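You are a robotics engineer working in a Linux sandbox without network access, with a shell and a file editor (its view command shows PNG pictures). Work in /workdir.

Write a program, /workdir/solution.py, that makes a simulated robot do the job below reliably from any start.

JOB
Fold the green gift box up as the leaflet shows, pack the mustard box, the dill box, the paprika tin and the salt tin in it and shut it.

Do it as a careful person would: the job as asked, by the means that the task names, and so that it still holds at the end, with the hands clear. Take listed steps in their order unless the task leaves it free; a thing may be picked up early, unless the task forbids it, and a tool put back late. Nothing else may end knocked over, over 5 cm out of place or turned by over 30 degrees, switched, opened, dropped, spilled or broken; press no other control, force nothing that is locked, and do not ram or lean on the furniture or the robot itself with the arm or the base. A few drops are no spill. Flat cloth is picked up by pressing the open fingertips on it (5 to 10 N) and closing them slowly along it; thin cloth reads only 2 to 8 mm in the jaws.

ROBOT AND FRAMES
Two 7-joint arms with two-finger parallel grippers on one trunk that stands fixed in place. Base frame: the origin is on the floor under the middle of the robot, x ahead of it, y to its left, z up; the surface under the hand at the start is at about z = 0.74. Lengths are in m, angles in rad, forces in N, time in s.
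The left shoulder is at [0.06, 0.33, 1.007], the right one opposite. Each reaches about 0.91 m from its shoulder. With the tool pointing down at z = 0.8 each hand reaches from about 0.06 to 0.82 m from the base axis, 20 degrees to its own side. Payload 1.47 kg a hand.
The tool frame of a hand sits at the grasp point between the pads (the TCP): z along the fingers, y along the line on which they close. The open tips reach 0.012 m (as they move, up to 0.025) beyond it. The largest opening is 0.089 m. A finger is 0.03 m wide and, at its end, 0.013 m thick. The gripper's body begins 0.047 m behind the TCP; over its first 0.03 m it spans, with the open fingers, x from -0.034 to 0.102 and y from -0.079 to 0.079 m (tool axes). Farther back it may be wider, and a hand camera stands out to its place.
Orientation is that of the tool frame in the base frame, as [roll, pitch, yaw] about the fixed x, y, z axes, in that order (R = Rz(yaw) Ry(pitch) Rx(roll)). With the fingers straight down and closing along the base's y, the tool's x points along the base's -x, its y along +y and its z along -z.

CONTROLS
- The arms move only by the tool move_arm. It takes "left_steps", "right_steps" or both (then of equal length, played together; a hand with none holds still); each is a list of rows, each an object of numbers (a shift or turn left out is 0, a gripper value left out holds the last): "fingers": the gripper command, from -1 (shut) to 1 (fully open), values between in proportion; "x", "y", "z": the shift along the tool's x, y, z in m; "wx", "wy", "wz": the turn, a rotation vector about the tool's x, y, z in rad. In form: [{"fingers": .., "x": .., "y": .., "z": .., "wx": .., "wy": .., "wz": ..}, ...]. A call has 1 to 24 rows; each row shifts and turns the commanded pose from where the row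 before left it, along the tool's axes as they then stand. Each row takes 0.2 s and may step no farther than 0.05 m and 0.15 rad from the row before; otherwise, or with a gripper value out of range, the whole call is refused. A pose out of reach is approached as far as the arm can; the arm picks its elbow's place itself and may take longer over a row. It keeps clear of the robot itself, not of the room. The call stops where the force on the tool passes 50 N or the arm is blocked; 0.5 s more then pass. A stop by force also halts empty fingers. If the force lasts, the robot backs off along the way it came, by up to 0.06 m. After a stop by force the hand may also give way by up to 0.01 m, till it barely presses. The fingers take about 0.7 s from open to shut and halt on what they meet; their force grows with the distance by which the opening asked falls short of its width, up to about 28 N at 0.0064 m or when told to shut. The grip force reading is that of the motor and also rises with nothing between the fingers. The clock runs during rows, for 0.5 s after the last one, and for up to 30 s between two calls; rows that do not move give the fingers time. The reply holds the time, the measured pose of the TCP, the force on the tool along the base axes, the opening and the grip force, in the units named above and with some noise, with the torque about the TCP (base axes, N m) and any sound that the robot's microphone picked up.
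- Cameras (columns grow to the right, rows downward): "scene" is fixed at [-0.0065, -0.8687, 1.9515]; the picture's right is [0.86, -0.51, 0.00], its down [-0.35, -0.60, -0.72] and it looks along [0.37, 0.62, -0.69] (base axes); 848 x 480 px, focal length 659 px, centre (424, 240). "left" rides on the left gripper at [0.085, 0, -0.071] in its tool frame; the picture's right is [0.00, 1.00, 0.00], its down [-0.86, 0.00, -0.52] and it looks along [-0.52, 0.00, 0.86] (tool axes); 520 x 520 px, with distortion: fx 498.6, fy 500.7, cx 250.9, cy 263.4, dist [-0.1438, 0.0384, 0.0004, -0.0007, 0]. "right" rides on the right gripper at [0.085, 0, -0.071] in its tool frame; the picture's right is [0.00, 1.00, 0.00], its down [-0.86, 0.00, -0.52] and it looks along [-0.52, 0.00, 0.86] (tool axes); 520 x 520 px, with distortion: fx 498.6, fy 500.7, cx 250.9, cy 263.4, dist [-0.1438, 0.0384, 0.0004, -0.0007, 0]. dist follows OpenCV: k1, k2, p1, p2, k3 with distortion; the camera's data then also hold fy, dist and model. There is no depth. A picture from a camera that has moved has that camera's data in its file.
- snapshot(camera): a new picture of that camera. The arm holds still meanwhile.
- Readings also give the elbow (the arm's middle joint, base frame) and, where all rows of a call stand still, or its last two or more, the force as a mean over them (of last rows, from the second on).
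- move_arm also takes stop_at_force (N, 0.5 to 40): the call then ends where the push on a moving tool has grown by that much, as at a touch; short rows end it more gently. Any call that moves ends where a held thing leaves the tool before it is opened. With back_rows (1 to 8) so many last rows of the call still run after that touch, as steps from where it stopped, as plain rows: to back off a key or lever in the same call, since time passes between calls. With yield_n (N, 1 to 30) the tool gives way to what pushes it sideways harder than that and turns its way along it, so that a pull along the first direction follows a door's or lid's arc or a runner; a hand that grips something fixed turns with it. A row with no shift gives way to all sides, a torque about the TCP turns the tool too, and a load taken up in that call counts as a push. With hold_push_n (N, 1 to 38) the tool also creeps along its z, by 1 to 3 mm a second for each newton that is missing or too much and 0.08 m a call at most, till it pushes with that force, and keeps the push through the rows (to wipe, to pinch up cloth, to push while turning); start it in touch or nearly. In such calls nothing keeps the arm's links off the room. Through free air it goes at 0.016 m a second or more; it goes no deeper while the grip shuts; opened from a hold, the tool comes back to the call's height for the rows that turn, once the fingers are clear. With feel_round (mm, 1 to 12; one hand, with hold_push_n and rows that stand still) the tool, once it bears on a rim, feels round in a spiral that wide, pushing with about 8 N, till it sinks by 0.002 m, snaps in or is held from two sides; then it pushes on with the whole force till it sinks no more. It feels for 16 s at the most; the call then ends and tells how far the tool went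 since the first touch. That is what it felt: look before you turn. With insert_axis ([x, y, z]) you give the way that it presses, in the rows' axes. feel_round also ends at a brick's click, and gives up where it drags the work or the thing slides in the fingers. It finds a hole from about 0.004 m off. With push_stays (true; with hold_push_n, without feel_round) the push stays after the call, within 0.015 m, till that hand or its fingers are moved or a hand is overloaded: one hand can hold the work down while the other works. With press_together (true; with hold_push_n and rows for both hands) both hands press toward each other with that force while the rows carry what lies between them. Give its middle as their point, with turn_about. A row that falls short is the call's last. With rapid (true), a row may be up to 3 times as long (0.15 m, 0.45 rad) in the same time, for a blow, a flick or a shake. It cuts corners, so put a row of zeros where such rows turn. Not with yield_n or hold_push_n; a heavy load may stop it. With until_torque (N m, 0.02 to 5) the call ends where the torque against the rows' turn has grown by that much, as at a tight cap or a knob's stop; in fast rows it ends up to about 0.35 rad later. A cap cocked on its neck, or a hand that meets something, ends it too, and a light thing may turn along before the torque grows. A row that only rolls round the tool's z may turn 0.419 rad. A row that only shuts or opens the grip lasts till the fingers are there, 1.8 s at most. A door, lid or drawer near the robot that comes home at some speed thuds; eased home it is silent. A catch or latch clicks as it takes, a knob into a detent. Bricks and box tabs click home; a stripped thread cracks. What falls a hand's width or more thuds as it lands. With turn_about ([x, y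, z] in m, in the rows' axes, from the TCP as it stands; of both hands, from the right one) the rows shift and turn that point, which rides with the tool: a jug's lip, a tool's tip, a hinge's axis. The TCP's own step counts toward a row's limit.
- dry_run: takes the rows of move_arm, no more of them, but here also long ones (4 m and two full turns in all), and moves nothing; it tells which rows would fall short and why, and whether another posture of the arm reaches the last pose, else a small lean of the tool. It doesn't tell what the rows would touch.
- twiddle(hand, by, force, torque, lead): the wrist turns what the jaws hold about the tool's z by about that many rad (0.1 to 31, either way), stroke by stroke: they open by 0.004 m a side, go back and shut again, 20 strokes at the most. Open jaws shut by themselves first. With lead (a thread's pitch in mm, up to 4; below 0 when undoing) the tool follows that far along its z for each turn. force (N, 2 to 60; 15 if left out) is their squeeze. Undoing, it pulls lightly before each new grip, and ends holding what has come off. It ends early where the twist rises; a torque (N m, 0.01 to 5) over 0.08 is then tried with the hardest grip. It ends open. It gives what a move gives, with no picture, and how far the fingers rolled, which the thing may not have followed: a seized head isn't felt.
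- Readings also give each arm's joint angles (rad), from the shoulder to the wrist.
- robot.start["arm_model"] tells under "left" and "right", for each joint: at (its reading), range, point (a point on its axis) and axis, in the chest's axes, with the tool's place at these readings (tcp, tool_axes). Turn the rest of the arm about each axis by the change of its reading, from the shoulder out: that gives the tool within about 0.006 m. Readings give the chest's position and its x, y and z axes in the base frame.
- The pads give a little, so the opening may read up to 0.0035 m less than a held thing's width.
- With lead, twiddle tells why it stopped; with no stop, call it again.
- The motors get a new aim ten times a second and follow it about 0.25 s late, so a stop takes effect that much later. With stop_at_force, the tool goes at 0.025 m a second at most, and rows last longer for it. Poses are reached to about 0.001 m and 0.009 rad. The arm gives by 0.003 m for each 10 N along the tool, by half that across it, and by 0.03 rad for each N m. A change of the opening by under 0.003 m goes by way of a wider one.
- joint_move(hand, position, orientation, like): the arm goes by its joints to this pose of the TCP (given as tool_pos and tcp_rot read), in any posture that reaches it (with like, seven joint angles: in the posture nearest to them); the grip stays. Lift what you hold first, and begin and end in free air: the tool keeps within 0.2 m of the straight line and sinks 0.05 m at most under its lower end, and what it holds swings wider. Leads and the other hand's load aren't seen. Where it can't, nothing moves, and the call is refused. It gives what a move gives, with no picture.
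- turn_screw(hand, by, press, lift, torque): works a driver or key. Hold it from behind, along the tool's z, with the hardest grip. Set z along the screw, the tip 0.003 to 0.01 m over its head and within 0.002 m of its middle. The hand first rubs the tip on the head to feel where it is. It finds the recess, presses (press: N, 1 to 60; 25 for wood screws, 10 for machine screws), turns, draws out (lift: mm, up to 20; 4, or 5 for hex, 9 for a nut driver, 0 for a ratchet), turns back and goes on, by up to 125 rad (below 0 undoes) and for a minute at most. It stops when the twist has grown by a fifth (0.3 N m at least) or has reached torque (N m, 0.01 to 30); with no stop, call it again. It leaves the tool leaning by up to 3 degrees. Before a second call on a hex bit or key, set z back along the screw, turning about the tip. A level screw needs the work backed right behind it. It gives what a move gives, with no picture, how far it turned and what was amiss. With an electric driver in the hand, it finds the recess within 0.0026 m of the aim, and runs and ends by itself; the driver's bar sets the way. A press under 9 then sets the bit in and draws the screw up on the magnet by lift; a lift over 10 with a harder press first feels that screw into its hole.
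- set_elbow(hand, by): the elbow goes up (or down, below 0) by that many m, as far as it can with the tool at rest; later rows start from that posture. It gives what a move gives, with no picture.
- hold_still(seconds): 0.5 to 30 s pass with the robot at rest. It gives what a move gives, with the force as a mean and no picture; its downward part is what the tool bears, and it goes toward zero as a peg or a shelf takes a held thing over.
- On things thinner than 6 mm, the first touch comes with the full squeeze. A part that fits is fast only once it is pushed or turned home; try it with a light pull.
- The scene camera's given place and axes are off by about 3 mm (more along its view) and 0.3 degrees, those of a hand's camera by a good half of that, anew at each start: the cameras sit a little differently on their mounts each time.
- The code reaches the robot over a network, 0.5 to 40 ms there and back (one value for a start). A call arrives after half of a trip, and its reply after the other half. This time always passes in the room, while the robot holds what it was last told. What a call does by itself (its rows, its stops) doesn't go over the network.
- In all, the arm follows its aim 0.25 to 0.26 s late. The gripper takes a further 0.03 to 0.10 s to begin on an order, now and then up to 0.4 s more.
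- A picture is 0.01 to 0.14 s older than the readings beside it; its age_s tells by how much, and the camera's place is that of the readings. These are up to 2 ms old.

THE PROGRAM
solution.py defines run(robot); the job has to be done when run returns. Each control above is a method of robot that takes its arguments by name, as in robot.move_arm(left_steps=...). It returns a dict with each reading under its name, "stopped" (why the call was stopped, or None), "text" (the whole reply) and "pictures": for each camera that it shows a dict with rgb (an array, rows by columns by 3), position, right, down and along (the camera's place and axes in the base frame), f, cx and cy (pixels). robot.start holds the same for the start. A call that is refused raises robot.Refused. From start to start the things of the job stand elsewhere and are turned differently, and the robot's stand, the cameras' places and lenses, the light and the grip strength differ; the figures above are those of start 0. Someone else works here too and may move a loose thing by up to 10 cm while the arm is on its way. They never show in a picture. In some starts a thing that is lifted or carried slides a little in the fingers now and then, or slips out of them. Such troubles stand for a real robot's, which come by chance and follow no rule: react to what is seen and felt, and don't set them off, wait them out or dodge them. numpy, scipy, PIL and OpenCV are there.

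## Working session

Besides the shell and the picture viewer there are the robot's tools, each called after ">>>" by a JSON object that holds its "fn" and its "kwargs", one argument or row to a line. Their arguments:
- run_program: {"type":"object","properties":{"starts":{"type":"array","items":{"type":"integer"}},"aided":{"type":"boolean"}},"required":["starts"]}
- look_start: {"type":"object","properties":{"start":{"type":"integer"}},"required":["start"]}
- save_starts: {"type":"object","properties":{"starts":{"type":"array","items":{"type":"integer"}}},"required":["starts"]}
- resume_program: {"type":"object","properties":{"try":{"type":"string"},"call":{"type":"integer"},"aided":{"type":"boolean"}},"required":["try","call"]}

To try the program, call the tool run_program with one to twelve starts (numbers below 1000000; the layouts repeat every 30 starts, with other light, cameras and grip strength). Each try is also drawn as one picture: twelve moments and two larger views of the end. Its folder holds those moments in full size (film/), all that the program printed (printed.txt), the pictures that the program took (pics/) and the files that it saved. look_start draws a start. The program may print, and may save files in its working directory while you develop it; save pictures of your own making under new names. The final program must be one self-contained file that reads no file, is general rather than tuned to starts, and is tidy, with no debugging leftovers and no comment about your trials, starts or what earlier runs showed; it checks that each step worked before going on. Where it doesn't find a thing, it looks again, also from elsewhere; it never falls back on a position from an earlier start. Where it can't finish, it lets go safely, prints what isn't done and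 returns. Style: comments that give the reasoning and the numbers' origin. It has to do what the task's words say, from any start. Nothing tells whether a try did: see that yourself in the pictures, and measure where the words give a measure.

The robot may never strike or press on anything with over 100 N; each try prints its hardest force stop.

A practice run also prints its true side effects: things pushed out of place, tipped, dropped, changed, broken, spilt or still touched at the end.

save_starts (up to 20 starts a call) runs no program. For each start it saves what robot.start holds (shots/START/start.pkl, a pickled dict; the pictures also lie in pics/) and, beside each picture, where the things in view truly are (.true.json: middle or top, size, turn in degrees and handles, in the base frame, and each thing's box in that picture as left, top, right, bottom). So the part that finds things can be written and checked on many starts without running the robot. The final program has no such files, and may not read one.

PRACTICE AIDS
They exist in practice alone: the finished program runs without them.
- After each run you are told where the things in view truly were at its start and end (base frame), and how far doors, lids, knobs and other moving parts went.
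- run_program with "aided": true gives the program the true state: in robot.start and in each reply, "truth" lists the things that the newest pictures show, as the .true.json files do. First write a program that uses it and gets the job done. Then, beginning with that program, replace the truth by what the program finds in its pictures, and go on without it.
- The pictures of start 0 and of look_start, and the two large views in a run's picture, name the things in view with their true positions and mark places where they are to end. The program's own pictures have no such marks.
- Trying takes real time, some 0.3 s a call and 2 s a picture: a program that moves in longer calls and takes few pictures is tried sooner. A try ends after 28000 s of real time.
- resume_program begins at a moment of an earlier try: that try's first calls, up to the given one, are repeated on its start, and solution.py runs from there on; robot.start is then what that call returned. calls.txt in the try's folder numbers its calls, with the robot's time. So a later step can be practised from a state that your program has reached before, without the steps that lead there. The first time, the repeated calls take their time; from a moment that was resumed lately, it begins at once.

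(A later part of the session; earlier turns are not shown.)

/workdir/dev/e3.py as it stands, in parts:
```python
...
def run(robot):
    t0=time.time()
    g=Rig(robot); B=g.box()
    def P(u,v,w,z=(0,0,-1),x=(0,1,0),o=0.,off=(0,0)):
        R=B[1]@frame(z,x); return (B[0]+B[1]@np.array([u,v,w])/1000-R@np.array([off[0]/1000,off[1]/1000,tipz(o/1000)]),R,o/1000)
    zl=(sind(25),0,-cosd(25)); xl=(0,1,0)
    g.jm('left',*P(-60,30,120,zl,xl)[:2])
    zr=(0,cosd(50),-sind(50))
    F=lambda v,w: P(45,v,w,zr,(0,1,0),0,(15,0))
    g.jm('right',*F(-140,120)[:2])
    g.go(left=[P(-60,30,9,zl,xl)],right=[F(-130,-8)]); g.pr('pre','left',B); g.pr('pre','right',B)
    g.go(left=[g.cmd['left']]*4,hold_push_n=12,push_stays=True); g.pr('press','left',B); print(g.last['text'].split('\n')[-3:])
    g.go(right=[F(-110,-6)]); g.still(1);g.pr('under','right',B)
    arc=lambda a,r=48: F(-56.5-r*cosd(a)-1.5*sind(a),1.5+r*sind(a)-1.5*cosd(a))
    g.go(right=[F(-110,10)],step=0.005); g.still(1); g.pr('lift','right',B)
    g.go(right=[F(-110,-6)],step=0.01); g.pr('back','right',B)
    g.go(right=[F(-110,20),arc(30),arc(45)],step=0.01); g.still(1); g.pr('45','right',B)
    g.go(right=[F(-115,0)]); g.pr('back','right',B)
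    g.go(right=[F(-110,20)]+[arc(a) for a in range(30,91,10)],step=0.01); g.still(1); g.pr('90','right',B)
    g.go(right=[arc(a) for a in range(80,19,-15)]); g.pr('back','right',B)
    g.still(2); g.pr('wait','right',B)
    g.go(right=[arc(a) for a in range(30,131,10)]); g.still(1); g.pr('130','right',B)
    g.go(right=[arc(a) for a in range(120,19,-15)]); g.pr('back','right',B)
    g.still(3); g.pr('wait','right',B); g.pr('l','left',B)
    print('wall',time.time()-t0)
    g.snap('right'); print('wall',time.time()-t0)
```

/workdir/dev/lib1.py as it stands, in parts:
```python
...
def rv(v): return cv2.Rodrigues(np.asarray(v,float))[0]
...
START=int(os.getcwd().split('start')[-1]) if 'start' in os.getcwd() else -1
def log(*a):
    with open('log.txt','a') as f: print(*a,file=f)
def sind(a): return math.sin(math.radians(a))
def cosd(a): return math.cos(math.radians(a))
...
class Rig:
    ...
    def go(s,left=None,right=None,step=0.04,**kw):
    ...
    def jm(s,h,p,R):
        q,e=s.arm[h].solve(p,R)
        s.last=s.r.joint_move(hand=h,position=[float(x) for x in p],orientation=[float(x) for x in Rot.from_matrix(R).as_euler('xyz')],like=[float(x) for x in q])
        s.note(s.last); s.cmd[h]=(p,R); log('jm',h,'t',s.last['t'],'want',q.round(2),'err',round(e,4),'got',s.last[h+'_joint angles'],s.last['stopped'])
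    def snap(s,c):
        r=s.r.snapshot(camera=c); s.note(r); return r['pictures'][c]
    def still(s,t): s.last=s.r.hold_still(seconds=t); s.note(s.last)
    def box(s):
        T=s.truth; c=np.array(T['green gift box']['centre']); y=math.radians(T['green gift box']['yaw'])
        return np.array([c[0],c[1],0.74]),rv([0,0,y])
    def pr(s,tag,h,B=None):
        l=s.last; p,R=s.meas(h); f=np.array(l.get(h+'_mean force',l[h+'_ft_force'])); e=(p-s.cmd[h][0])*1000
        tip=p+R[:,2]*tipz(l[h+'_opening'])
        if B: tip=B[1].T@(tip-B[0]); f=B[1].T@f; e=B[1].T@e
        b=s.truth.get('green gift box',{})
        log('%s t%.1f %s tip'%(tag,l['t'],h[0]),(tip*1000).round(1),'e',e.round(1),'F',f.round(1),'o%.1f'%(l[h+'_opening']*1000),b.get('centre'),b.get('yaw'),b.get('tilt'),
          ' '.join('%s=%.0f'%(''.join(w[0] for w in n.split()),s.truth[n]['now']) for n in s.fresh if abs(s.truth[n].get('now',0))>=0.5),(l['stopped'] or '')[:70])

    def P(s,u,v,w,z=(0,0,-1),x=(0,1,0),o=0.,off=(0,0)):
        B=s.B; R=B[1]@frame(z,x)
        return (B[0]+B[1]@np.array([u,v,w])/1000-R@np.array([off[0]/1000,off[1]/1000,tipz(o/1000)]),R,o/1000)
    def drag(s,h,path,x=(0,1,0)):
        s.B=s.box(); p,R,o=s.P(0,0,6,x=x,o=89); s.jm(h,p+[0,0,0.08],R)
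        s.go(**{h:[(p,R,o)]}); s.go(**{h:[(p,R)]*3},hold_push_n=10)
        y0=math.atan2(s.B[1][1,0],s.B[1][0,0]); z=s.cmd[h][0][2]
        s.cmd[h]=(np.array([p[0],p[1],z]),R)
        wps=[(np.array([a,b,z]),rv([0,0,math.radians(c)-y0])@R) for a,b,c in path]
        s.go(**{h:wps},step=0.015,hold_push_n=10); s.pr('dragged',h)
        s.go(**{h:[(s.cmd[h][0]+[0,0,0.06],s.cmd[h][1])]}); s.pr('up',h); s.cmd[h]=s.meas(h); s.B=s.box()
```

View /workdir/start0/pics/000_scene.png

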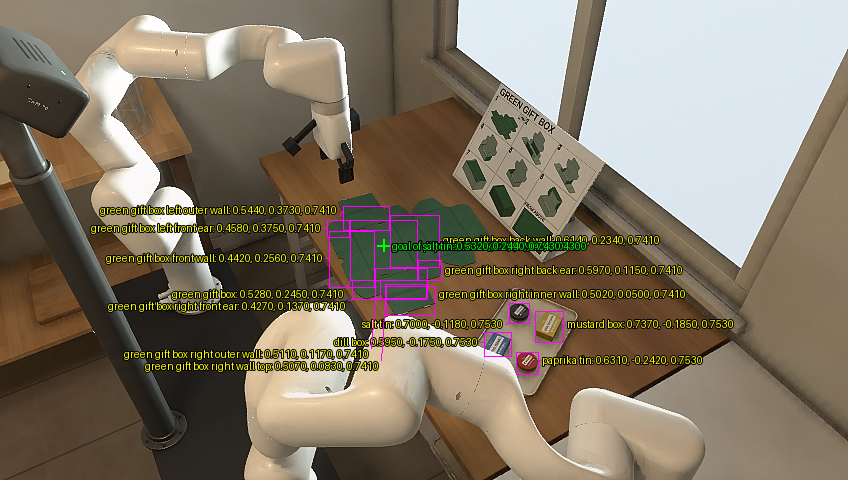

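View /workdir/runs/011_start18/film.png

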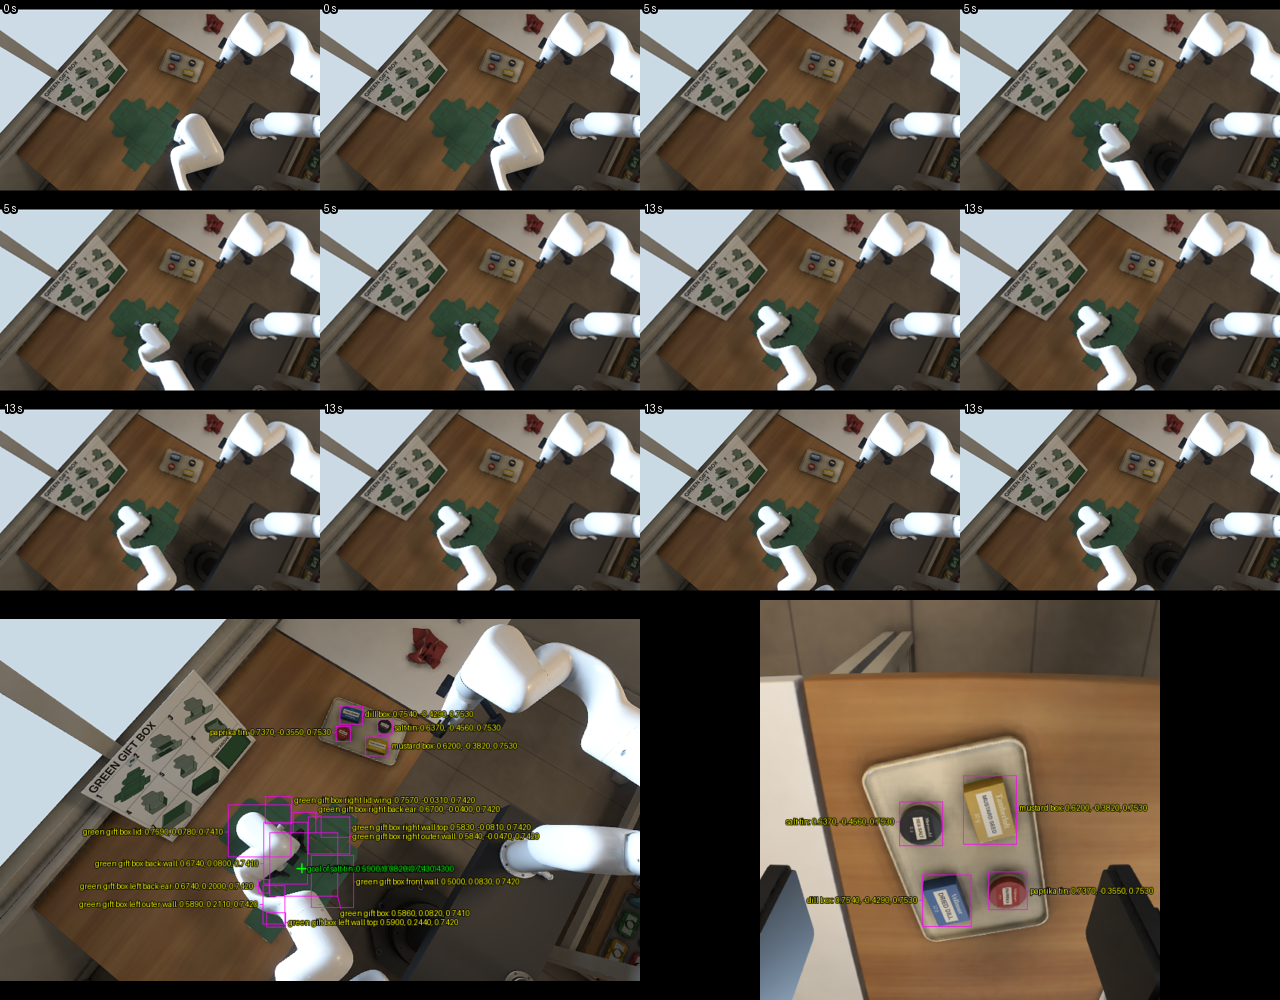

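```bash
cd /workdir; cat dev/e4.py; cat runs/010_start18/printed.txt | head -30; cat runs/011_start48/log.txt runs/011_start78/log.txt; cat dev/mont.py
```

```text
import time,os
def run(robot):
    t0=time.time(); print(os.getcwd())
    which={5145:'A',4357:'B',5317:'C'}[round(robot.start['pictures']['scene']['position'][0]*1e4)]
    g=Rig(robot); B=g.box()
    def P(u,v,w,z=(0,0,-1),x=(0,1,0),o=0.,off=(0,0)):
        R=B[1]@frame(z,x); return (B[0]+B[1]@np.array([u,v,w])/1000-R@np.array([off[0]/1000,off[1]/1000,tipz(o/1000)]),R,o/1000)
    if which=='A':
        g.jm('left',*P(-30,25,120,o=50)[:2])
        zr=(0,cosd(40),-sind(40))
        F=lambda v,w: P(65,v,w,zr,(0,1,0),0,(15,0))
        g.jm('right',*F(-190,100)[:2])
        g.go(left=[P(-40,25,6,o=50)],right=[F(-175,-15)])
        g.go(left=[g.cmd['left']]*4,hold_push_n=10); g.pr('press','left',B)
        p,R=g.cmd['left']
        for k in (1,2,3):
            g.go(left=[(g.cmd['left'][0]-B[1][:,1]*0.012,R)],step=0.004,hold_push_n=10,push_stays=(k==3)); g.pr('drag','left',B)
        B=g.box()
        g.go(right=[F(-100,-12)]); g.still(2);g.pr('under','right',B)
        arc=lambda a,r=45: F(-56.5-r*cosd(a)-1.5*sind(a),1.5+r*sind(a)-1.5*cosd(a))
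        g.go(right=[F(-100,5)],step=0.005); g.still(2); g.pr('lift','right',B)
        g.go(right=[F(-100,-12)],step=0.01); g.pr('back','right',B)
        g.go(right=[F(-100,10),arc(30),arc(45)],step=0.01); g.still(2); g.pr('45','right',B)
        g.go(right=[F(-100,10),F(-100,-12)]); g.pr('back','right',B)
        g.go(right=[F(-100,10)]+[arc(a) for a in range(30,91,10)],step=0.02); g.still(2); g.pr('90','right',B)
        g.go(right=[arc(a) for a in range(80,4,-15)]); g.pr('back','right',B)
        g.still(2); g.pr('wait','right',B)
        g.go(right=[arc(a) for a in range(10,131,10)]); g.still(2); g.pr('130','right',B)
        g.go(right=[arc(a) for a in range(120,4,-15)]); g.pr('back','right',B)
        g.still(3); g.pr('wait','right',B); g.pr('l','left',B)
    else:
        g.jm('left',*P(30,0,120,x=(-1,0,0),o=70)[:2])
        if which=='B': F=lambda u,w: P(u,0,w,(0,0,-1),(-1,0,0),0,(15,0)); ax=[1,0,0]
        else: F=lambda u,w: P(u,0,w,(-sind(10),0,-cosd(10)),(0,1,0),60,(0,30)); ax=[0,-1,0]
        g.jm('right',*F(240,100)[:2])
        g.go(left=[P(30,0,6,x=(-1,0,0),o=70)],right=[F(240,5)])
        g.go(right=[F(240,-5)],step=0.002,stop_at_force=2); g.pr('touch','right',B)
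        p,R=g.meas('right'); w0=(p[2]-F(240,0)[0][2])*1000; print('w0',w0)
        g.go(left=[g.cmd['left']]*4,hold_push_n=15,push_stays=True); g.pr('press','left',B)
        g.go(right=[F(227,w0+0.3)],step=0.005); g.pr('near','right',B)
        g.snap('right')
        g.go(right=[g.cmd['right']]*3,hold_push_n=4,insert_axis=ax); g.pr('push','right',B); print(g.last['text'].split('\n')[-3:])
        for k in range(4):
            p,R=g.cmd['right']
            g.go(right=[(p+[0,0,0.006],R)],step=0.002,hold_push_n=4,insert_axis=ax); g.pr('up','right',B)
        g.pr('l','left',B)
    print('wall',time.time()-t0)
    g.snap('right')
/workdir/runs/010_start18
jm left t 3.9 want [ 0.38  0.5  -0.    1.62  0.    1.02  0.34] err 0.0 got [0.389, 0.499, -0.016, 1.618, 0.014, 1.026, 0.333] None
jm right t 7.1 want [ 1.11  0.13  0.    2.44 -1.45  0.78  2.36] err 0.0 got [1.052, 0.136, 0.068, 2.433, -1.447, 0.794, 2.358] None
press t9.5 l tip [-39.9  24.8   5. ] e [0. 0. 0.] F [-0.3 -3.2  7.8] o50.4 [0.588, 0.082, 0.741] -92.0 0  
drag t10.8 l tip [-40.5  17.2   5.3] e [0. 0. 0.] F [-1.2  3.9  9.3] o50.4 [0.583, 0.083, 0.741] -92.0 0  
drag t12.1 l tip [-40.2   6.    5. ] e [0. 0. 0.] F [ 0.3  4.2 10.3] o50.4 [0.574, 0.082, 0.741] -91.0 0  
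drag t13.4 l tip [-40.3  -6.3   5.1] e [0. 0. 0.] F [-0.3  3.8  9.1] o50.4 [0.565, 0.082, 0.741] -91.0 0  
under t17.0 r tip [  65.8 -110.7  -21.3] e [ 0.7 -1.1  2.1] F [ 0.7 -1.3 -0.1] o0.0 [0.565, 0.082, 0.741] -91.0 0 fw=3 
lift t20.9 r tip [  65.2 -110.6   -5.6] e [ 0.1 -1.   0.9] F [ 1.1 -2.4 -3.6] o0.0 [0.565, 0.082, 0.743] -91.0 1 fw=14 bw=1 
back t21.8 r tip [  63.9 -109.2  -22.2] e [-1.3  0.4  1.2] F [ 0.1 -0.4 -1. ] o0.0 [0.566, 0.082, 0.741] -91.0 0 fw=3 
45 t26.3 r tip [ 65.9 -99.6  20.7] e [ 0.8 -0.6 -0.1] F [ 0.9 -2.3 -3.2] o0.0 [0.566, 0.082, 0.743] -90.0 2 fw=37 bw=2 
back t27.2 r tip [  63.6 -108.5  -23.4] e [-1.6  1.1  0. ] F [-0.2 -0.4 -0.6] o0.0 [0.566, 0.082, 0.741] -90.0 0 fw=16 
90 t32.0 r tip [ 67.  -69.8  33.4] e [ 1.8 -2.1 -1.6] F [ 2.2 -3.3 -2.2] o0.0 [0.575, 0.082, 0.742] -85.0 0 fw=67 
back t33.7 r tip [  65.3 -111.    -6.3] e [0.3 0.1 1.2] F [0.2 0.  0.2] o0.0 [0.575, 0.083, 0.741] -85.0 0 fw=35 
wait t36.2 r tip [  65.6 -110.8   -6.2] e [0.5 0.3 1.3] F [ 0.1 -0.2  0.1] o0.0 [0.575, 0.083, 0.741] -85.0 0 fw=35 
130 t41.9 r tip [ 66.8 -39.9  25.4] e [ 1.6 -1.5 -0.1] F [ 1.8 -3.9  0.2] o0.0 [0.588, 0.084, 0.741] -77.0 0 fw=76 
back t44.0 r tip [  64.2 -110.5    0.8] e [-0.9 -0.5  0.5] F [-0.5  0.1  1.3] o0.0 [0.588, 0.084, 0.741] -77.0 0 fw=40 
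wait t47.5 r tip [  64.7 -110.2    0.8] e [-0.4 -0.2  0.5] F [ 0.1 -0.  -0. ] o0.0 [0.588, 0.084, 0.741] -77.0 0 fw=40 
l t47.5 l tip [-40.7  15.8   5.1] e [ 0.  -0.6  0. ] F [-0.5  2.6  9.7] o50.4 [0.588, 0.084, 0.741] -77.0 0 fw=40 
wall 98.51978921890259
jm left t 4.1 want [ 0.44  0.51 -0.    1.73  0.    0.9   0.4 ] err 0.0 got [0.447, 0.513, -0.009, 1.726, 0.005, 0.902, 0.398] None
dragged t9.8 l tip [584.6  96.6 741.4] e [0. 0. 0.] F [ 1.1 -2.1  8.4] o90.7 [0.587, 0.082, 0.741] -91.0 0  
up t10.7 l tip [585.8  98.7 762.7] e [0. 0. 0.] F [ 0.2 -0.8  3.2] o88.9 [0.587, 0.082, 0.741] -91.0 0  stopped in row 2 (left hand): the held thing left the tool; the comman
jm left t 4.2 want [ 0.44  0.51 -0.    1.73  0.    0.9   0.4 ] err 0.0 got [0.456, 0.515, -0.016, 1.724, 0.005, 0.902, 0.403] None
dragged t9.3 l tip [583.3  97.1 741.1] e [0. 0. 0.] F [ 2.  -3.   9.3] o90.9 [0.586, 0.082, 0.741] -91.0 0  
up t10.2 l tip [583.1  97.9 762.3] e [0. 0. 0.] F [ 0.9 -0.8  3.4] o89.1 [0.586, 0.082, 0.742] -91.0 0  stopped in row 2 (left hand): the held thing left the tool; the comman
import sys,cv2,numpy as np
# usage: mont.py out cols scale files...
out,cols,sc=sys.argv[1],int(sys.argv[2]),float(sys.argv[3])
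ims=[]
for f in sys.argv[4:]:
    im=cv2.imread(f); im=cv2.resize(im,None,fx=sc,fy=sc,interpolation=cv2.INTER_CUBIC if sc>1 else cv2.INTER_AREA)
    cv2.putText(im,f.split('/')[-1][:-4],(4,16),0,0.5,(0,255,255),1); ims.append(im)
H=max(i.shape[0] for i in ims);W=max(i.shape[1] for i in ims)
ims=[cv2.copyMakeBorder(i,0,H-i.shape[0],0,W-i.shape[1],0) for i in ims]
while len(ims)%cols: ims.append(np.zeros_like(ims[0]))
cv2.imwrite(out,np.vstack([np.hstack(ims[i:i+cols]) for i in range(0,len(ims),cols)]))
```

```bash
cd /workdir; python - <<'E'
s=open('dev/lib1.py').read()
i=s.index("    def drag(")
s=s[:i]+'''    def free(s,h,path,**kw):
        for k in range(3):
            s.go(**{h:path},**kw)
            if not s.last['stopped']: return
            log('  retry',s.last['stopped'][:90]); path=path[-1:]
    def drag(s,h,path,at=(100,0),x=(1,0,0),o=80,n=10,step=0.008):
        s.B=B=s.box(); p,R,o=s.P(at[0],at[1],7,x=x,o=o); s.jm(h,p+[0,0,0.1],R)
        s.go(**{h:[(p,R,o)]}); s.go(**{h:[(p,R)]*4},hold_push_n=n); s.pr('pressed',h,B)
        y0=math.atan2(B[1][1,0],B[1][0,0]); z=s.cmd[h][0][2]
        s.cmd[h]=(np.array([p[0],p[1],z]),R); loc=B[1].T@(s.cmd[h][0]-B[0]); c0=np.array([B[0][0],B[0][1],y0])
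        for a,b,c in path:
            c1=np.array([a,b,math.radians(c)])
            for k in range(3):
                wps=[]
                for t in np.linspace(k/3,(k+1)/3,5)[1:]:
                    q=c0+(c1-c0)*t; w=np.array([q[0],q[1],0])+rv([0,0,q[2]])@loc; w[2]=s.cmd[h][0][2]
                    wps.append((w,rv([0,0,q[2]-y0])@R))
                s.go(**{h:wps},step=step,hold_push_n=n); s.pr('dragged',h); log('   T',s.last[h+'_wrist_torque'],np.degrees(q[2]))
            c0=c1
        s.free(h,[(s.cmd[h][0]+[0,0,0.1],s.cmd[h][1])]); s.pr('up',h); s.snap(h); s.snap('scene'); s.B=s.box()
'''
open('dev/lib1.py','w').write(s)
E
cat > dev/e6.py <<'E'
def run(robot):
    g=Rig(robot); P=g.P
    at,n={18:((105,0),10),48:((130,0),10),78:((105,0),5)}[START]
    g.drag('left',[(0.58,0.10,0)],at=at,n=n)
    B=g.B; log('box',g.truth['green gift box'])
    if abs(g.truth['green gift box']['yaw'])>35: return
    g.go(left=[(np.array([0.55,0.35,0.92]),g.cmd['left'][1])])
    if START in (18,48):
        zl=(0,-sind(30),-cosd(30))
        F=lambda v,w,lean=0: P(0,v,w,(0,sind(lean),-cosd(lean)),(0,-1,0),30,(-15,0))
        g.jm('right',*F(-130,80)[:2])
        g.go(left=[P(0,33,60,zl,o=80,off=(15,0)),P(0,33,6,zl,o=80,off=(15,0))])
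        g.go(left=[g.cmd['left']]*5,hold_push_n=33,insert_axis=[float(x) for x in g.cmd['left'][1].T@[0,0,-1]],push_stays=True); g.pr('press','left',B); B=g.B=g.box()
        g.go(right=[F(-125,8)]); g.go(right=[F(-122,0.5),F(-118,0.5)],step=0.003); g.pr('near','right',B)
        g.go(right=[g.cmd['right']]*3,hold_push_n=8,insert_axis=[-1,0,0]); g.pr('push','right',B)
        a0=0
        for a1 in (10,25,40,55):
            p,R=g.cmd['right']; am=(a0+a1)/2
            e=lambda a: B[1]@np.array([0,-0.061*cosd(a),0.061*sind(a)])
            ax=R.T@(-e(am)/0.061)
            g.go(right=[(p+e(a)-e(a0),R) for a in np.linspace(a0,a1,5)[1:]],hold_push_n=7,insert_axis=[float(x) for x in ax]); g.pr('arc%d'%a1,'right',B); a0=a1
        arc=lambda a,lean,r=50: F(-56.5-r*cosd(a)-1.5*sind(a),1.5+r*sind(a)-1.5*cosd(a),lean)
        g.go(right=[arc(70,20),arc(80,30),arc(90,35)],step=0.01); g.still(2); g.pr('90','right',B); g.pr('   ','left',B)
        def cyc(top,hold=1.0):
            g.go(right=[arc(a,35) for a in list(range(60,top,15))+[top]]); g.still(hold); g.pr('top%d'%top,'right',B)
            g.go(right=[arc(a,35) for a in range(top-15,50,-15)]+[F(-115,35,35)]); g.pr('  rest','right',B)
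        g.go(right=[F(-115,35,35)]); g.pr('  rest','right',B)
        if START==18:
            for top in (110,130,145,160,172): cyc(top)
        else:
            cyc(130); cyc(130,10); cyc(130); g.still(10); g.pr('later','right',B)
    else:
        zr=(0,sind(30),-cosd(30))
        g.jm('right',*P(0,-60,100,zr,(0,-1,0),80,(15,0))[:2])
        F=lambda v,w,lean=0: P(0,v,w,(0,-sind(lean),-cosd(lean)),(0,1,0),0,(-15,0))
        g.go(left=[F(292,60),F(292,8)],right=[P(0,-30,6,zr,(0,-1,0),80,(15,0))])
        g.go(right=[g.cmd['right']]*4,hold_push_n=20,insert_axis=[float(x) for x in g.cmd['right'][1].T@[0,0,-1]],push_stays=True); g.pr('press','right',B); B=g.B=g.box()
        g.snap('left')
        g.go(left=[F(288,0.5),F(283,0.5)],step=0.003); g.pr('near','left',B)
        g.go(left=[g.cmd['left']]*3,hold_push_n=3,insert_axis=[-1,0,0]); g.pr('push','left',B); g.snap('scene')
        a0=0
        for a1 in (5,10,20,30,40,50,60):
            p,R=g.cmd['left']; am=(a0+a1)/2
            e=lambda a: B[1]@np.array([0,0.226*cosd(a),0.226*sind(a)])
            ax=R.T@(-e(am)/0.226)
            g.go(left=[(p+e(a)-e(a0),R) for a in np.linspace(a0,a1,7)[1:]],hold_push_n=2,insert_axis=[float(x) for x in ax]); g.pr('arc%d'%a1,'left',B); a0=a1
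    g.snap('scene')
E
cat dev/lib1.py dev/e6.py > solution.py
```

```text
(no output)
```

>>> {"fn": "run_program", "kwargs": {
  "starts": [18,48,78],
  "aided": true
}}

```text
start 18: the program ran to its end; ended at 14 s after 10 calls; force stops 0; side effects: none; picture: runs/012_start18/film.png
truly, at the start (base frame, m): green gift box middle [0.587, 0.082, 0.741], turned -92.0 degrees; mustard box middle [0.62, -0.382, 0.753], turned 16.0 degrees; green gift box inside top [0.591, 0.082, 0.743], turned -92.0 degrees; dill box middle [0.754, -0.429, 0.753], turned 16.0 degrees; paprika tin middle [0.737, -0.355, 0.753], turned 7.0 degrees; salt tin middle [0.637, -0.456, 0.753], turned 7.0 degrees; green gift box right front ear middle [0.498, -0.035, 0.741], turned to -0.0 degrees (shut 90.0, open 0.0); green gift box front wall middle [0.5, 0.085, 0.741], turned to -0.0 degrees (shut 90.0, open 0.0); green gift box right outer wall middle [0.583, -0.046, 0.741], turned to -0.0 degrees (shut 90.0, open 0.0); seasoning tray middle [0.687, -0.405, 0.746], turned 13.0 degrees; green gift box right wall top middle [0.582, -0.08, 0.741], turned to 0.0 degrees (shut 90.0, open 0.0); green gift box right inner wall middle [0.581, -0.114, 0.741], turned to 0.0 degrees (shut 90.0, open 0.0); green gift box left front ear middle [0.505, 0.205, 0.741], turned to -0.0 degrees (shut 90.0, open 0.0); green gift box right back ear middle [0.669, -0.04, 0.741], turned to 0.0 degrees (shut 90.0, open 0.0); green gift box back wall middle [0.674, 0.08, 0.741], turned to -0.0 degrees (shut 90.0, open 0.0); green gift box left outer wall middle [0.591, 0.211, 0.741], turned to -0.0 degrees (shut 90.0, open 0.0)
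truly, at the end (base frame, m): green gift box middle [0.611, 0.102, 0.742], turned -63.0 degrees; mustard box middle [0.62, -0.382, 0.753], turned 16.0 degrees; green gift box inside top [0.615, 0.103, 0.743], turned -63.0 degrees; dill box middle [0.754, -0.429, 0.753], turned 16.0 degrees; paprika tin middle [0.737, -0.355, 0.753], turned 7.0 degrees; salt tin middle [0.637, -0.456, 0.753], turned 7.0 degrees; green gift box back wall middle [0.689, 0.142, 0.741], turned to 0.0 degrees (shut 90.0, open 0.0); green gift box right back ear middle [0.743, 0.035, 0.742], turned to 0.1 degrees (shut 90.0, open 0.0); green gift box right outer wall middle [0.671, -0.013, 0.742], turned to 0.0 degrees (shut 90.0, open 0.0); green gift box lid middle [0.765, 0.181, 0.742], turned to 0.0 degrees (shut 90.0, open 0.0); green gift box right lid wing middle [0.815, 0.084, 0.742], turned to 0.1 degrees (shut 90.0, open 0.0); green gift box right wall top middle [0.686, -0.043, 0.742], turned to 0.1 degrees (shut 90.0, open 0.0); green gift box front wall middle [0.534, 0.062, 0.742], turned to 0.1 degrees (shut 90.0, open 0.0); green gift box left back ear middle [0.632, 0.247, 0.742], turned to 0.1 degrees (shut 90.0, open 0.0); green gift box right front ear middle [0.591, -0.044, 0.742], turned to 0.1 degrees (shut 90.0, open 0.0); green gift box right inner wall middle [0.702, -0.073, 0.742], turned to 0.0 degrees (shut 90.0, open 0.0)
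truly, parts that move: green gift box right front ear turns from 90 (shut) to 0 (open) degrees: -0 at the start, -0 to 0.1 on the way, 0.1 at the end; green gift box front wall turns from 90 (shut) to 0 (open) degrees: -0 at the start, -0 to 0.1 on the way, 0.1 at the end; green gift box right outer wall turns from 90 (shut) to 0 (open) degrees: -0 at the start, -0 to -0 on the way, 0 at the end; green gift box right wall top turns from 90 (shut) to 0 (open) degrees: 0 at the start, 0 to 0.1 on the way, 0.1 at the end; green gift box right inner wall turns from 90 (shut) to 0 (open) degrees: 0 at the start, 0 to 0 on the way, 0 at the end; green gift box left front ear turns from 90 (shut) to 0 (open) degrees: -0 at the start, -0 to -0 on the way, -0 at the end; green gift box right back ear turns from 90 (shut) to 0 (open) degrees: 0 at the start, 0 to 0.1 on the way, 0.1 at the end; green gift box back wall turns from 90 (shut) to 0 (open) degrees: -0 at the start, -0 to -0 on the way, 0 at the end

start 48: the program ran to its end; ended at 17 s after 10 calls; force stops 0; side effects: none; picture: runs/012_start48/film.png
truly, at the start (base frame, m): green gift box middle [0.587, 0.082, 0.741], turned -92.0 degrees; mustard box middle [0.62, -0.382, 0.753], turned 16.0 degrees; green gift box inside top [0.591, 0.082, 0.743], turned -92.0 degrees; dill box middle [0.754, -0.429, 0.753], turned 16.0 degrees; paprika tin middle [0.737, -0.355, 0.753], turned 7.0 degrees; salt tin middle [0.637, -0.456, 0.753], turned 7.0 degrees; green gift box front wall middle [0.5, 0.085, 0.741], turned to -0.0 degrees (shut 90.0, open 0.0); green gift box right front ear middle [0.498, -0.035, 0.741], turned to -0.0 degrees (shut 90.0, open 0.0); green gift box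 left front ear middle [0.505, 0.205, 0.741], turned to -0.0 degrees (shut 90.0, open 0.0); seasoning tray middle [0.687, -0.405, 0.746], turned 13.0 degrees; green gift box right outer wall middle [0.583, -0.046, 0.741], turned to -0.0 degrees (shut 90.0, open 0.0); green gift box right wall top middle [0.582, -0.08, 0.741], turned to 0.0 degrees (shut 90.0, open 0.0); green gift box left outer wall middle [0.591, 0.211, 0.741], turned to -0.0 degrees (shut 90.0, open 0.0); green gift box right inner wall middle [0.581, -0.114, 0.741], turned to 0.0 degrees (shut 90.0, open 0.0); green gift box left wall top middle [0.592, 0.245, 0.741], turned to 0.0 degrees (shut 90.0, open 0.0); green gift box back wall middle [0.674, 0.08, 0.741], turned to -0.0 degrees (shut 90.0, open 0.0)
truly, at the end (base frame, m): green gift box middle [0.619, 0.128, 0.742], turned -51.0 degrees; mustard box middle [0.62, -0.382, 0.753], turned 16.0 degrees; green gift box inside top [0.622, 0.131, 0.743], turned -51.0 degrees; dill box middle [0.754, -0.429, 0.753], turned 16.0 degrees; paprika tin middle [0.737, -0.355, 0.753], turned 7.0 degrees; salt tin middle [0.637, -0.456, 0.753], turned 7.0 degrees; green gift box right back ear middle [0.761, 0.089, 0.742], turned to 0.3 degrees (shut 90.0, open 0.0); green gift box right outer wall middle [0.7, 0.028, 0.741], turned to -0.0 degrees (shut 90.0, open 0.0); green gift box back wall middle [0.687, 0.183, 0.741], turned to -0.0 degrees (shut 90.0, open 0.0); green gift box right wall top middle [0.721, 0.002, 0.742], turned to 0.6 degrees (shut 90.0, open 0.0); green gift box right lid wing middle [0.822, 0.152, 0.742], turned to 0.3 degrees (shut 90.0, open 0.0); green gift box right inner wall middle [0.742, -0.024, 0.742], turned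 to -0.0 degrees (shut 90.0, open 0.0); green gift box right front ear middle [0.628, -0.019, 0.742], turned to 0.1 degrees (shut 90.0, open 0.0); green gift box lid middle [0.753, 0.237, 0.742], turned to 0.1 degrees (shut 90.0, open 0.0); green gift box front wall middle [0.551, 0.074, 0.742], turned to 0.1 degrees (shut 90.0, open 0.0); green gift box left back ear middle [0.61, 0.275, 0.742], turned to 0.0 degrees (shut 90.0, open 0.0)
truly, parts that move: green gift box front wall turns from 90 (shut) to 0 (open) degrees: -0 at the start, -0 to 0.1 on the way, 0.1 at the end; green gift box right front ear turns from 90 (shut) to 0 (open) degrees: -0 at the start, -0 to 0.1 on the way, 0.1 at the end; green gift box left front ear turns from 90 (shut) to 0 (open) degrees: -0 at the start, -0 to -0 on the way, -0 at the end; green gift box right outer wall turns from 90 (shut) to 0 (open) degrees: -0 at the start, -0 to -0 on the way, -0 at the end; green gift box right wall top turns from 90 (shut) to 0 (open) degrees: 0 at the start, 0 to 0.6 on the way, 0.6 at the end; green gift box left outer wall turns from 90 (shut) to 0 (open) degrees: -0 at the start, -0 to -0 on the way, -0 at the end; green gift box right inner wall turns from 90 (shut) to 0 (open) degrees: 0 at the start, 0 to 0 on the way, -0 at the end; green gift box left wall top turns from 90 (shut) to 0 (open) degrees: 0 at the start, 0 to 0 on the way, 0 at the end

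start 78: the program ran to its end; ended at 13 s after 9 calls; force stops 0; side effects: none; picture: runs/012_start78/film.png
truly, at the start (base frame, m): green gift box middle [0.587, 0.082, 0.741], turned -92.0 degrees; mustard box middle [0.62, -0.382, 0.753], turned 16.0 degrees; green gift box inside top [0.591, 0.082, 0.743], turned -92.0 degrees; dill box middle [0.754, -0.429, 0.753], turned 16.0 degrees; paprika tin middle [0.737, -0.355, 0.753], turned 7.0 degrees; salt tin middle [0.637, -0.456, 0.753], turned 7.0 degrees; green gift box front wall middle [0.5, 0.085, 0.741], turned to -0.0 degrees (shut 90.0, open 0.0); green gift box right front ear middle [0.498, -0.035, 0.741], turned to -0.0 degrees (shut 90.0, open 0.0); green gift box left front ear middle [0.505, 0.205, 0.741], turned to -0.0 degrees (shut 90.0, open 0.0); green gift box right outer wall middle [0.583, -0.046, 0.741], turned to -0.0 degrees (shut 90.0, open 0.0); green gift box left outer wall middle [0.591, 0.211, 0.741], turned to -0.0 degrees (shut 90.0, open 0.0); green gift box right wall top middle [0.582, -0.08, 0.741], turned to 0.0 degrees (shut 90.0, open 0.0); green gift box left wall top middle [0.592, 0.245, 0.741], turned to 0.0 degrees (shut 90.0, open 0.0); green gift box back wall middle [0.674, 0.08, 0.741], turned to -0.0 degrees (shut 90.0, open 0.0); green gift box right inner wall middle [0.581, -0.114, 0.741], turned to 0.0 degrees (shut 90.0, open 0.0); green gift box left inner wall middle [0.593, 0.278, 0.741], turned to 0.0 degrees (shut 90.0, open 0.0)
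truly, at the end (base frame, m): green gift box middle [0.602, 0.101, 0.742], turned -70.0 degrees; mustard box middle [0.62, -0.382, 0.753], turned 16.0 degrees; green gift box inside top [0.606, 0.102, 0.743], turned -70.0 degrees; dill box middle [0.754, -0.429, 0.753], turned 16.0 degrees; paprika tin middle [0.737, -0.355, 0.753], turned 7.0 degrees; salt tin middle [0.637, -0.456, 0.753], turned 7.0 degrees; green gift box back wall middle [0.684, 0.13, 0.742], turned to -0.0 degrees (shut 90.0, open 0.0); green gift box right back ear middle [0.723, 0.017, 0.742], turned to 0.1 degrees (shut 90.0, open 0.0); green gift box lid middle [0.764, 0.159, 0.742], turned to 0.0 degrees (shut 90.0, open 0.0); green gift box right lid wing middle [0.802, 0.057, 0.742], turned to 0.1 degrees (shut 90.0, open 0.0); green gift box right outer wall middle [0.646, -0.021, 0.742], turned to 0.0 degrees (shut 90.0, open 0.0); green gift box left back ear middle [0.641, 0.242, 0.742], turned to 0.0 degrees (shut 90.0, open 0.0); green gift box right wall top middle [0.658, -0.053, 0.742], turned to 0.0 degrees (shut 90.0, open 0.0); green gift box front wall middle [0.52, 0.071, 0.742], turned to 0.0 degrees (shut 90.0, open 0.0); green gift box left outer wall middle [0.558, 0.222, 0.742], turned to 0.0 degrees (shut 90.0, open 0.0); green gift box tuck flap middle [0.841, 0.187, 0.742], turned to -0.0 degrees (shut 90.0, open 0.0)
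truly, parts that move: green gift box front wall turns from 90 (shut) to 0 (open) degrees: -0 at the start, -0 to -0 on the way, 0 at the end; green gift box right front ear turns from 90 (shut) to 0 (open) degrees: -0 at the start, -0 to 0.1 on the way, 0.1 at the end; green gift box left front ear turns from 90 (shut) to 0 (open) degrees: -0 at the start, -0 to -0 on the way, -0 at the end; green gift box right outer wall turns from 90 (shut) to 0 (open) degrees: -0 at the start, -0 to -0 on the way, 0 at the end; green gift box left outer wall turns from 90 (shut) to 0 (open) degrees: -0 at the start, -0 to -0 on the way, 0 at the end; green gift box right wall top turns from 90 (shut) to 0 (open) degrees: 0 at the start, 0 to 0 on the way, 0 at the end; green gift box left wall top turns from 90 (shut) to 0 (open) degrees: 0 at the start, 0 to 0 on the way, 0 at the end; green gift box back wall turns from 90 (shut) to 0 (open) degrees: -0 at the start, -0 to -0 on the way, -0 at the end
```

```bash
cd /workdir; for s in 18 48 78; do cat runs/012_start$s/log.txt | cut -c1-200; done
```

```text
jm left t 2.4 want [ 0.59  0.65  0.    1.43 -0.    1.06 -1.01] err 0.0 got [0.607, 0.646, -0.017, 1.438, 0.009, 1.058, -1.018] None
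pressed t4.8 l tip [104.6   0.4   2.9] e [0. 0. 0.] F [-1.6 -1.4  6.3] o81.3 [0.587, 0.082, 0.741] -92.0 0  
dragged t7.0 l tip [634.7  -7.  742.8] e [0. 0. 0.] F [-3.3 -0.9  8.6] o81.5 [0.588, 0.08, 0.741] -80.0 0  
   T [-0.09, 0.24, -0.06] -61.333333333333336
dragged t9.3 l tip [672.5  40.5 742.7] e [0. 0. 0.] F [-3.2 -1.1 10.7] o81.5 [0.6, 0.087, 0.741] -70.0 0  
   T [-0.26, 0.29, -0.12] -30.666666666666675
dragged t11.4 l tip [685.9  98.6 742.8] e [0. 0. 0.] F [-1.5 -3.2  9.6] o81.5 [0.611, 0.102, 0.741] -63.0 0  
   T [-0.27, 0.01, -0.07] 0.0
  retry stopped in row 2 (left hand): the held thing left the tool; the commanded pose is now the 
up t13.6 l tip [681.9  98.9 834.2] e [-3.8  0.2 -8.1] F [ 0.6 -0.9  0.8] o79.9 [0.611, 0.102, 0.742] -63.0 0  
box {'name': 'green gift box', 'centre': [0.611, 0.102, 0.742], 'size': [0.196, 0.113, 0.003], 'yaw': -63.0, 'tilt': 0, 'foot_top_z': [0.74, 0.743]}
jm left t 2.5 want [ 0.63  0.7   0.    1.35 -0.    1.1  -0.98] err 0.0 got [0.621, 0.703, 0.007, 1.339, -0.005, 1.103, -0.976] None
pressed t5.7 l tip [131.3   1.2   2.5] e [0. 0. 0.] F [-1.2 -1.3  5.2] o81.4 [0.588, 0.082, 0.741] -92.0 0  
dragged t8.6 l tip [646.3 -30.5 742.6] e [0. 0. 0.] F [-4.6 -0.5  9.8] o81.5 [0.596, 0.082, 0.741] -76.0 0  
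   T [-0.09, 0.34, -0.02] -61.333333333333336
dragged t11.5 l tip [695.2  26.7 742.4] e [0. 0. 0.] F [-3.6 -2.  10.3] o81.5 [0.612, 0.1, 0.741] -63.0 0  
   T [-0.24, 0.15, -0.11] -30.666666666666675
dragged t14.4 l tip [710.1  99.3 742.6] e [0. 0. 0.] F [-1.3 -4.2  9.4] o81.5 [0.619, 0.127, 0.741] -51.0 0  
   T [-0.28, 0.07, -0.06] 0.0
  retry stopped in row 2 (left hand): the held thing left the tool; the commanded pose is now the 
up t17.2 l tip [708.7  99.4 834.6] e [-1.2 -0.1 -7.5] F [-1.1  0.9 -0.6] o79.9 [0.619, 0.128, 0.742] -51.0 0 rwt=1 
box {'name': 'green gift box', 'centre': [0.619, 0.128, 0.742], 'size': [0.196, 0.113, 0.003], 'yaw': -51.0, 'tilt': 0, 'foot_top_z': [0.74, 0.743]}
jm left t 2.6 want [ 0.59  0.65  0.    1.43 -0.    1.06 -1.01] err 0.0 got [0.599, 0.649, -0.009, 1.429, 0.005, 1.066, -1.018] None
pressed t5.2 l tip [105.4   2.    2.8] e [0. 0. 0.] F [-0.5 -0.6  2.5] o80.7 [0.587, 0.082, 0.741] -92.0 0  
dragged t7.4 l tip [636.3  -4.1 743. ] e [0. 0. 0.] F [-2.4 -1.8  6.4] o80.7 [0.589, 0.083, 0.741] -82.0 0  
   T [-0.03, 0.12, -0.01] -61.333333333333336
dragged t9.5 l tip [673.1  40.8 742.8] e [0. 0. 0.] F [-2.1 -0.9  4.6] o80.5 [0.597, 0.091, 0.741] -76.0 0  
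   T [-0.05, 0.06, 0.01] -30.666666666666675
dragged t11.6 l tip [684.7  99.2 743. ] e [0. 0. 0.] F [ 1.2 -0.4  2. ] o80.5 [0.602, 0.1, 0.741] -70.0 0  
   T [0.04, -0.04, -0.04] 0.0
up t12.9 l tip [684.1  99.4 842.2] e [-0.6  0.2 -0.6] F [ 0.8 -1.1  0.5] o80.0 [0.602, 0.101, 0.742] -70.0 0  
box {'name': 'green gift box', 'centre': [0.602, 0.101, 0.742], 'size': [0.196, 0.113, 0.003], 'yaw': -70.0, 'tilt': 0, 'foot_top_z': [0.74, 0.743]}
```

```bash
cd /workdir
python - <<'E'
import json,glob,numpy as np
for s in range(30):
    T={}
    for f in glob.glob(f'shots/{s}/pics/*.true.json')+glob.glob(f'shots/{s}/*.true.json'):
        d=json.load(open(f))
        d=d if isinstance(d,list) else d.get('things',d)
        for t in d: T[t['name']]=t
    b=T.get('green gift box'); t=T.get('seasoning tray')
    out='%2d'%s
    if b: out+=' box %.3f %.3f %4.0f'%(*b['centre'][:2],b['yaw'])
    if t:
        a=np.radians(t['yaw']); R=np.array([[np.cos(a),-np.sin(a)],[np.sin(a),np.cos(a)]]); h=np.array(t['size'][:2])/2
        C=np.array([[1,1],[1,-1],[-1,1],[-1,-1]])*h@R.T+t['centre'][:2]; k=C[:,1].argmax()
        out+=' tray %.3f %.3f %4.0f  ymax %.3f at x %.2f  xmin %.2f'%(*t['centre'][:2],t['yaw'],C[k,1],C[k,0],C[:,0].min())
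    for n in T:
        if 'green' not in n and 'tray' not in n and n.split()[0] not in('mustard','dill','paprika','salt','goal'): out+=' |%s %s'%(n,T[n].get('centre'))
    print(out[:200])
E
```

```text
 0 box 0.528 0.245  -97 |red napkin [0.566, -0.646, 0.762]
 1 box 0.494 0.258  -70 tray 0.539 -0.260   69  ymax -0.104 at x 0.51  xmin 0.41
 2 box 0.598 0.139 -125 tray 0.611 -0.196    2  ymax -0.106 at x 0.74  xmin 0.47
 3 box 0.586 0.224 -137 tray 0.648 -0.327 -143  ymax -0.178 at x 0.70  xmin 0.49
 4 box 0.563 -0.050   47 tray 0.621 -0.441 -128  ymax -0.282 at x 0.64  xmin 0.47
 5 box 0.560 0.092  -77 tray 0.633 -0.365  128  ymax -0.206 at x 0.62  xmin 0.48
 6 box 0.594 0.296  -31 |red napkin [0.616, -0.646, 0.762]
 7 box 0.575 0.325  -86
 8 box 0.590 0.110 -118 tray 0.620 -0.292  -93  ymax -0.153 at x 0.54  xmin 0.53
 9 box 0.558 0.167  -75
10 box 0.600 0.210  -94 tray 0.687 -0.134   22  ymax -0.005 at x 0.78  xmin 0.53
11 box 0.504 0.209 -135 tray 0.619 -0.282 -175  ymax -0.186 at x 0.75  xmin 0.48
12 box 0.547 0.198  -80
13 box 0.576 0.347 -111 tray 0.557 -0.195   95  ymax -0.053 at x 0.63  xmin 0.46
14 box 0.569 0.252  -98
15 box 0.548 0.232 -103 tray 0.680 -0.142   24  ymax -0.009 at x 0.77  xmin 0.52
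16 box 0.526 0.138   35
17 box 0.551 0.143 -107
18 box 0.587 0.082  -92 tray 0.687 -0.405   13  ymax -0.292 at x 0.80  xmin 0.54
19 box 0.498 0.256 -104 tray 0.628 -0.268  -48  ymax -0.111 at x 0.60  xmin 0.47
20 box 0.603 0.130  -89
21 box 0.582 0.114  -74
22 box 0.540 0.170  -72
23 box 0.554 0.260  -87
24 box 0.534 0.258  -84
25 box 0.598 0.339  -68 tray 0.662 -0.082  -12  ymax 0.029 at x 0.55  xmin 0.51
26 box 0.538 0.115   46 tray 0.551 -0.261  141  ymax -0.110 at x 0.50  xmin 0.39
27 box 0.559 0.319  -82 tray 0.652 -0.104   47  ymax 0.053 at x 0.68  xmin 0.50
28 box 0.493 0.157 -104
29 box 0.598 0.102  -66
```

```bash
cd /workdir; python - <<'E'
s=open('dev/e6.py').read()
a=s.index("    at,n="); b=s.index("    if START in (18,48)")
s=s[:a]+"    B=g.B=g.box()\n"+s[b:]
s=s.replace("START in (18,48)","START in (16,46)").replace("START==18","START==16")
s=s.replace("        g.go(left=[P(0,33,60,zl,o=80,off=(15,0)),P(0,33,6","        g.jm('left',*P(0,33,100,zl,o=80,off=(15,0))[:2])\n        g.go(left=[P(0,33,60,zl,o=80,off=(15,0)),P(0,33,6")
s=s.replace("hold_push_n=8,","hold_push_n=12,").replace("hold_push_n=7,","hold_push_n=12,")
s=s.replace("        g.go(left=[F(292,60),F(292,8)]","        g.jm('left',*F(292,100)[:2])\n        g.go(left=[F(292,60),F(292,8)]")
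s=s.replace("hold_push_n=3,","hold_push_n=5,").replace("hold_push_n=2,","hold_push_n=4,")
open('dev/e6.py','w').write(s)
E
cat dev/lib1.py dev/e6.py > solution.py
```

```text
(no output)
```

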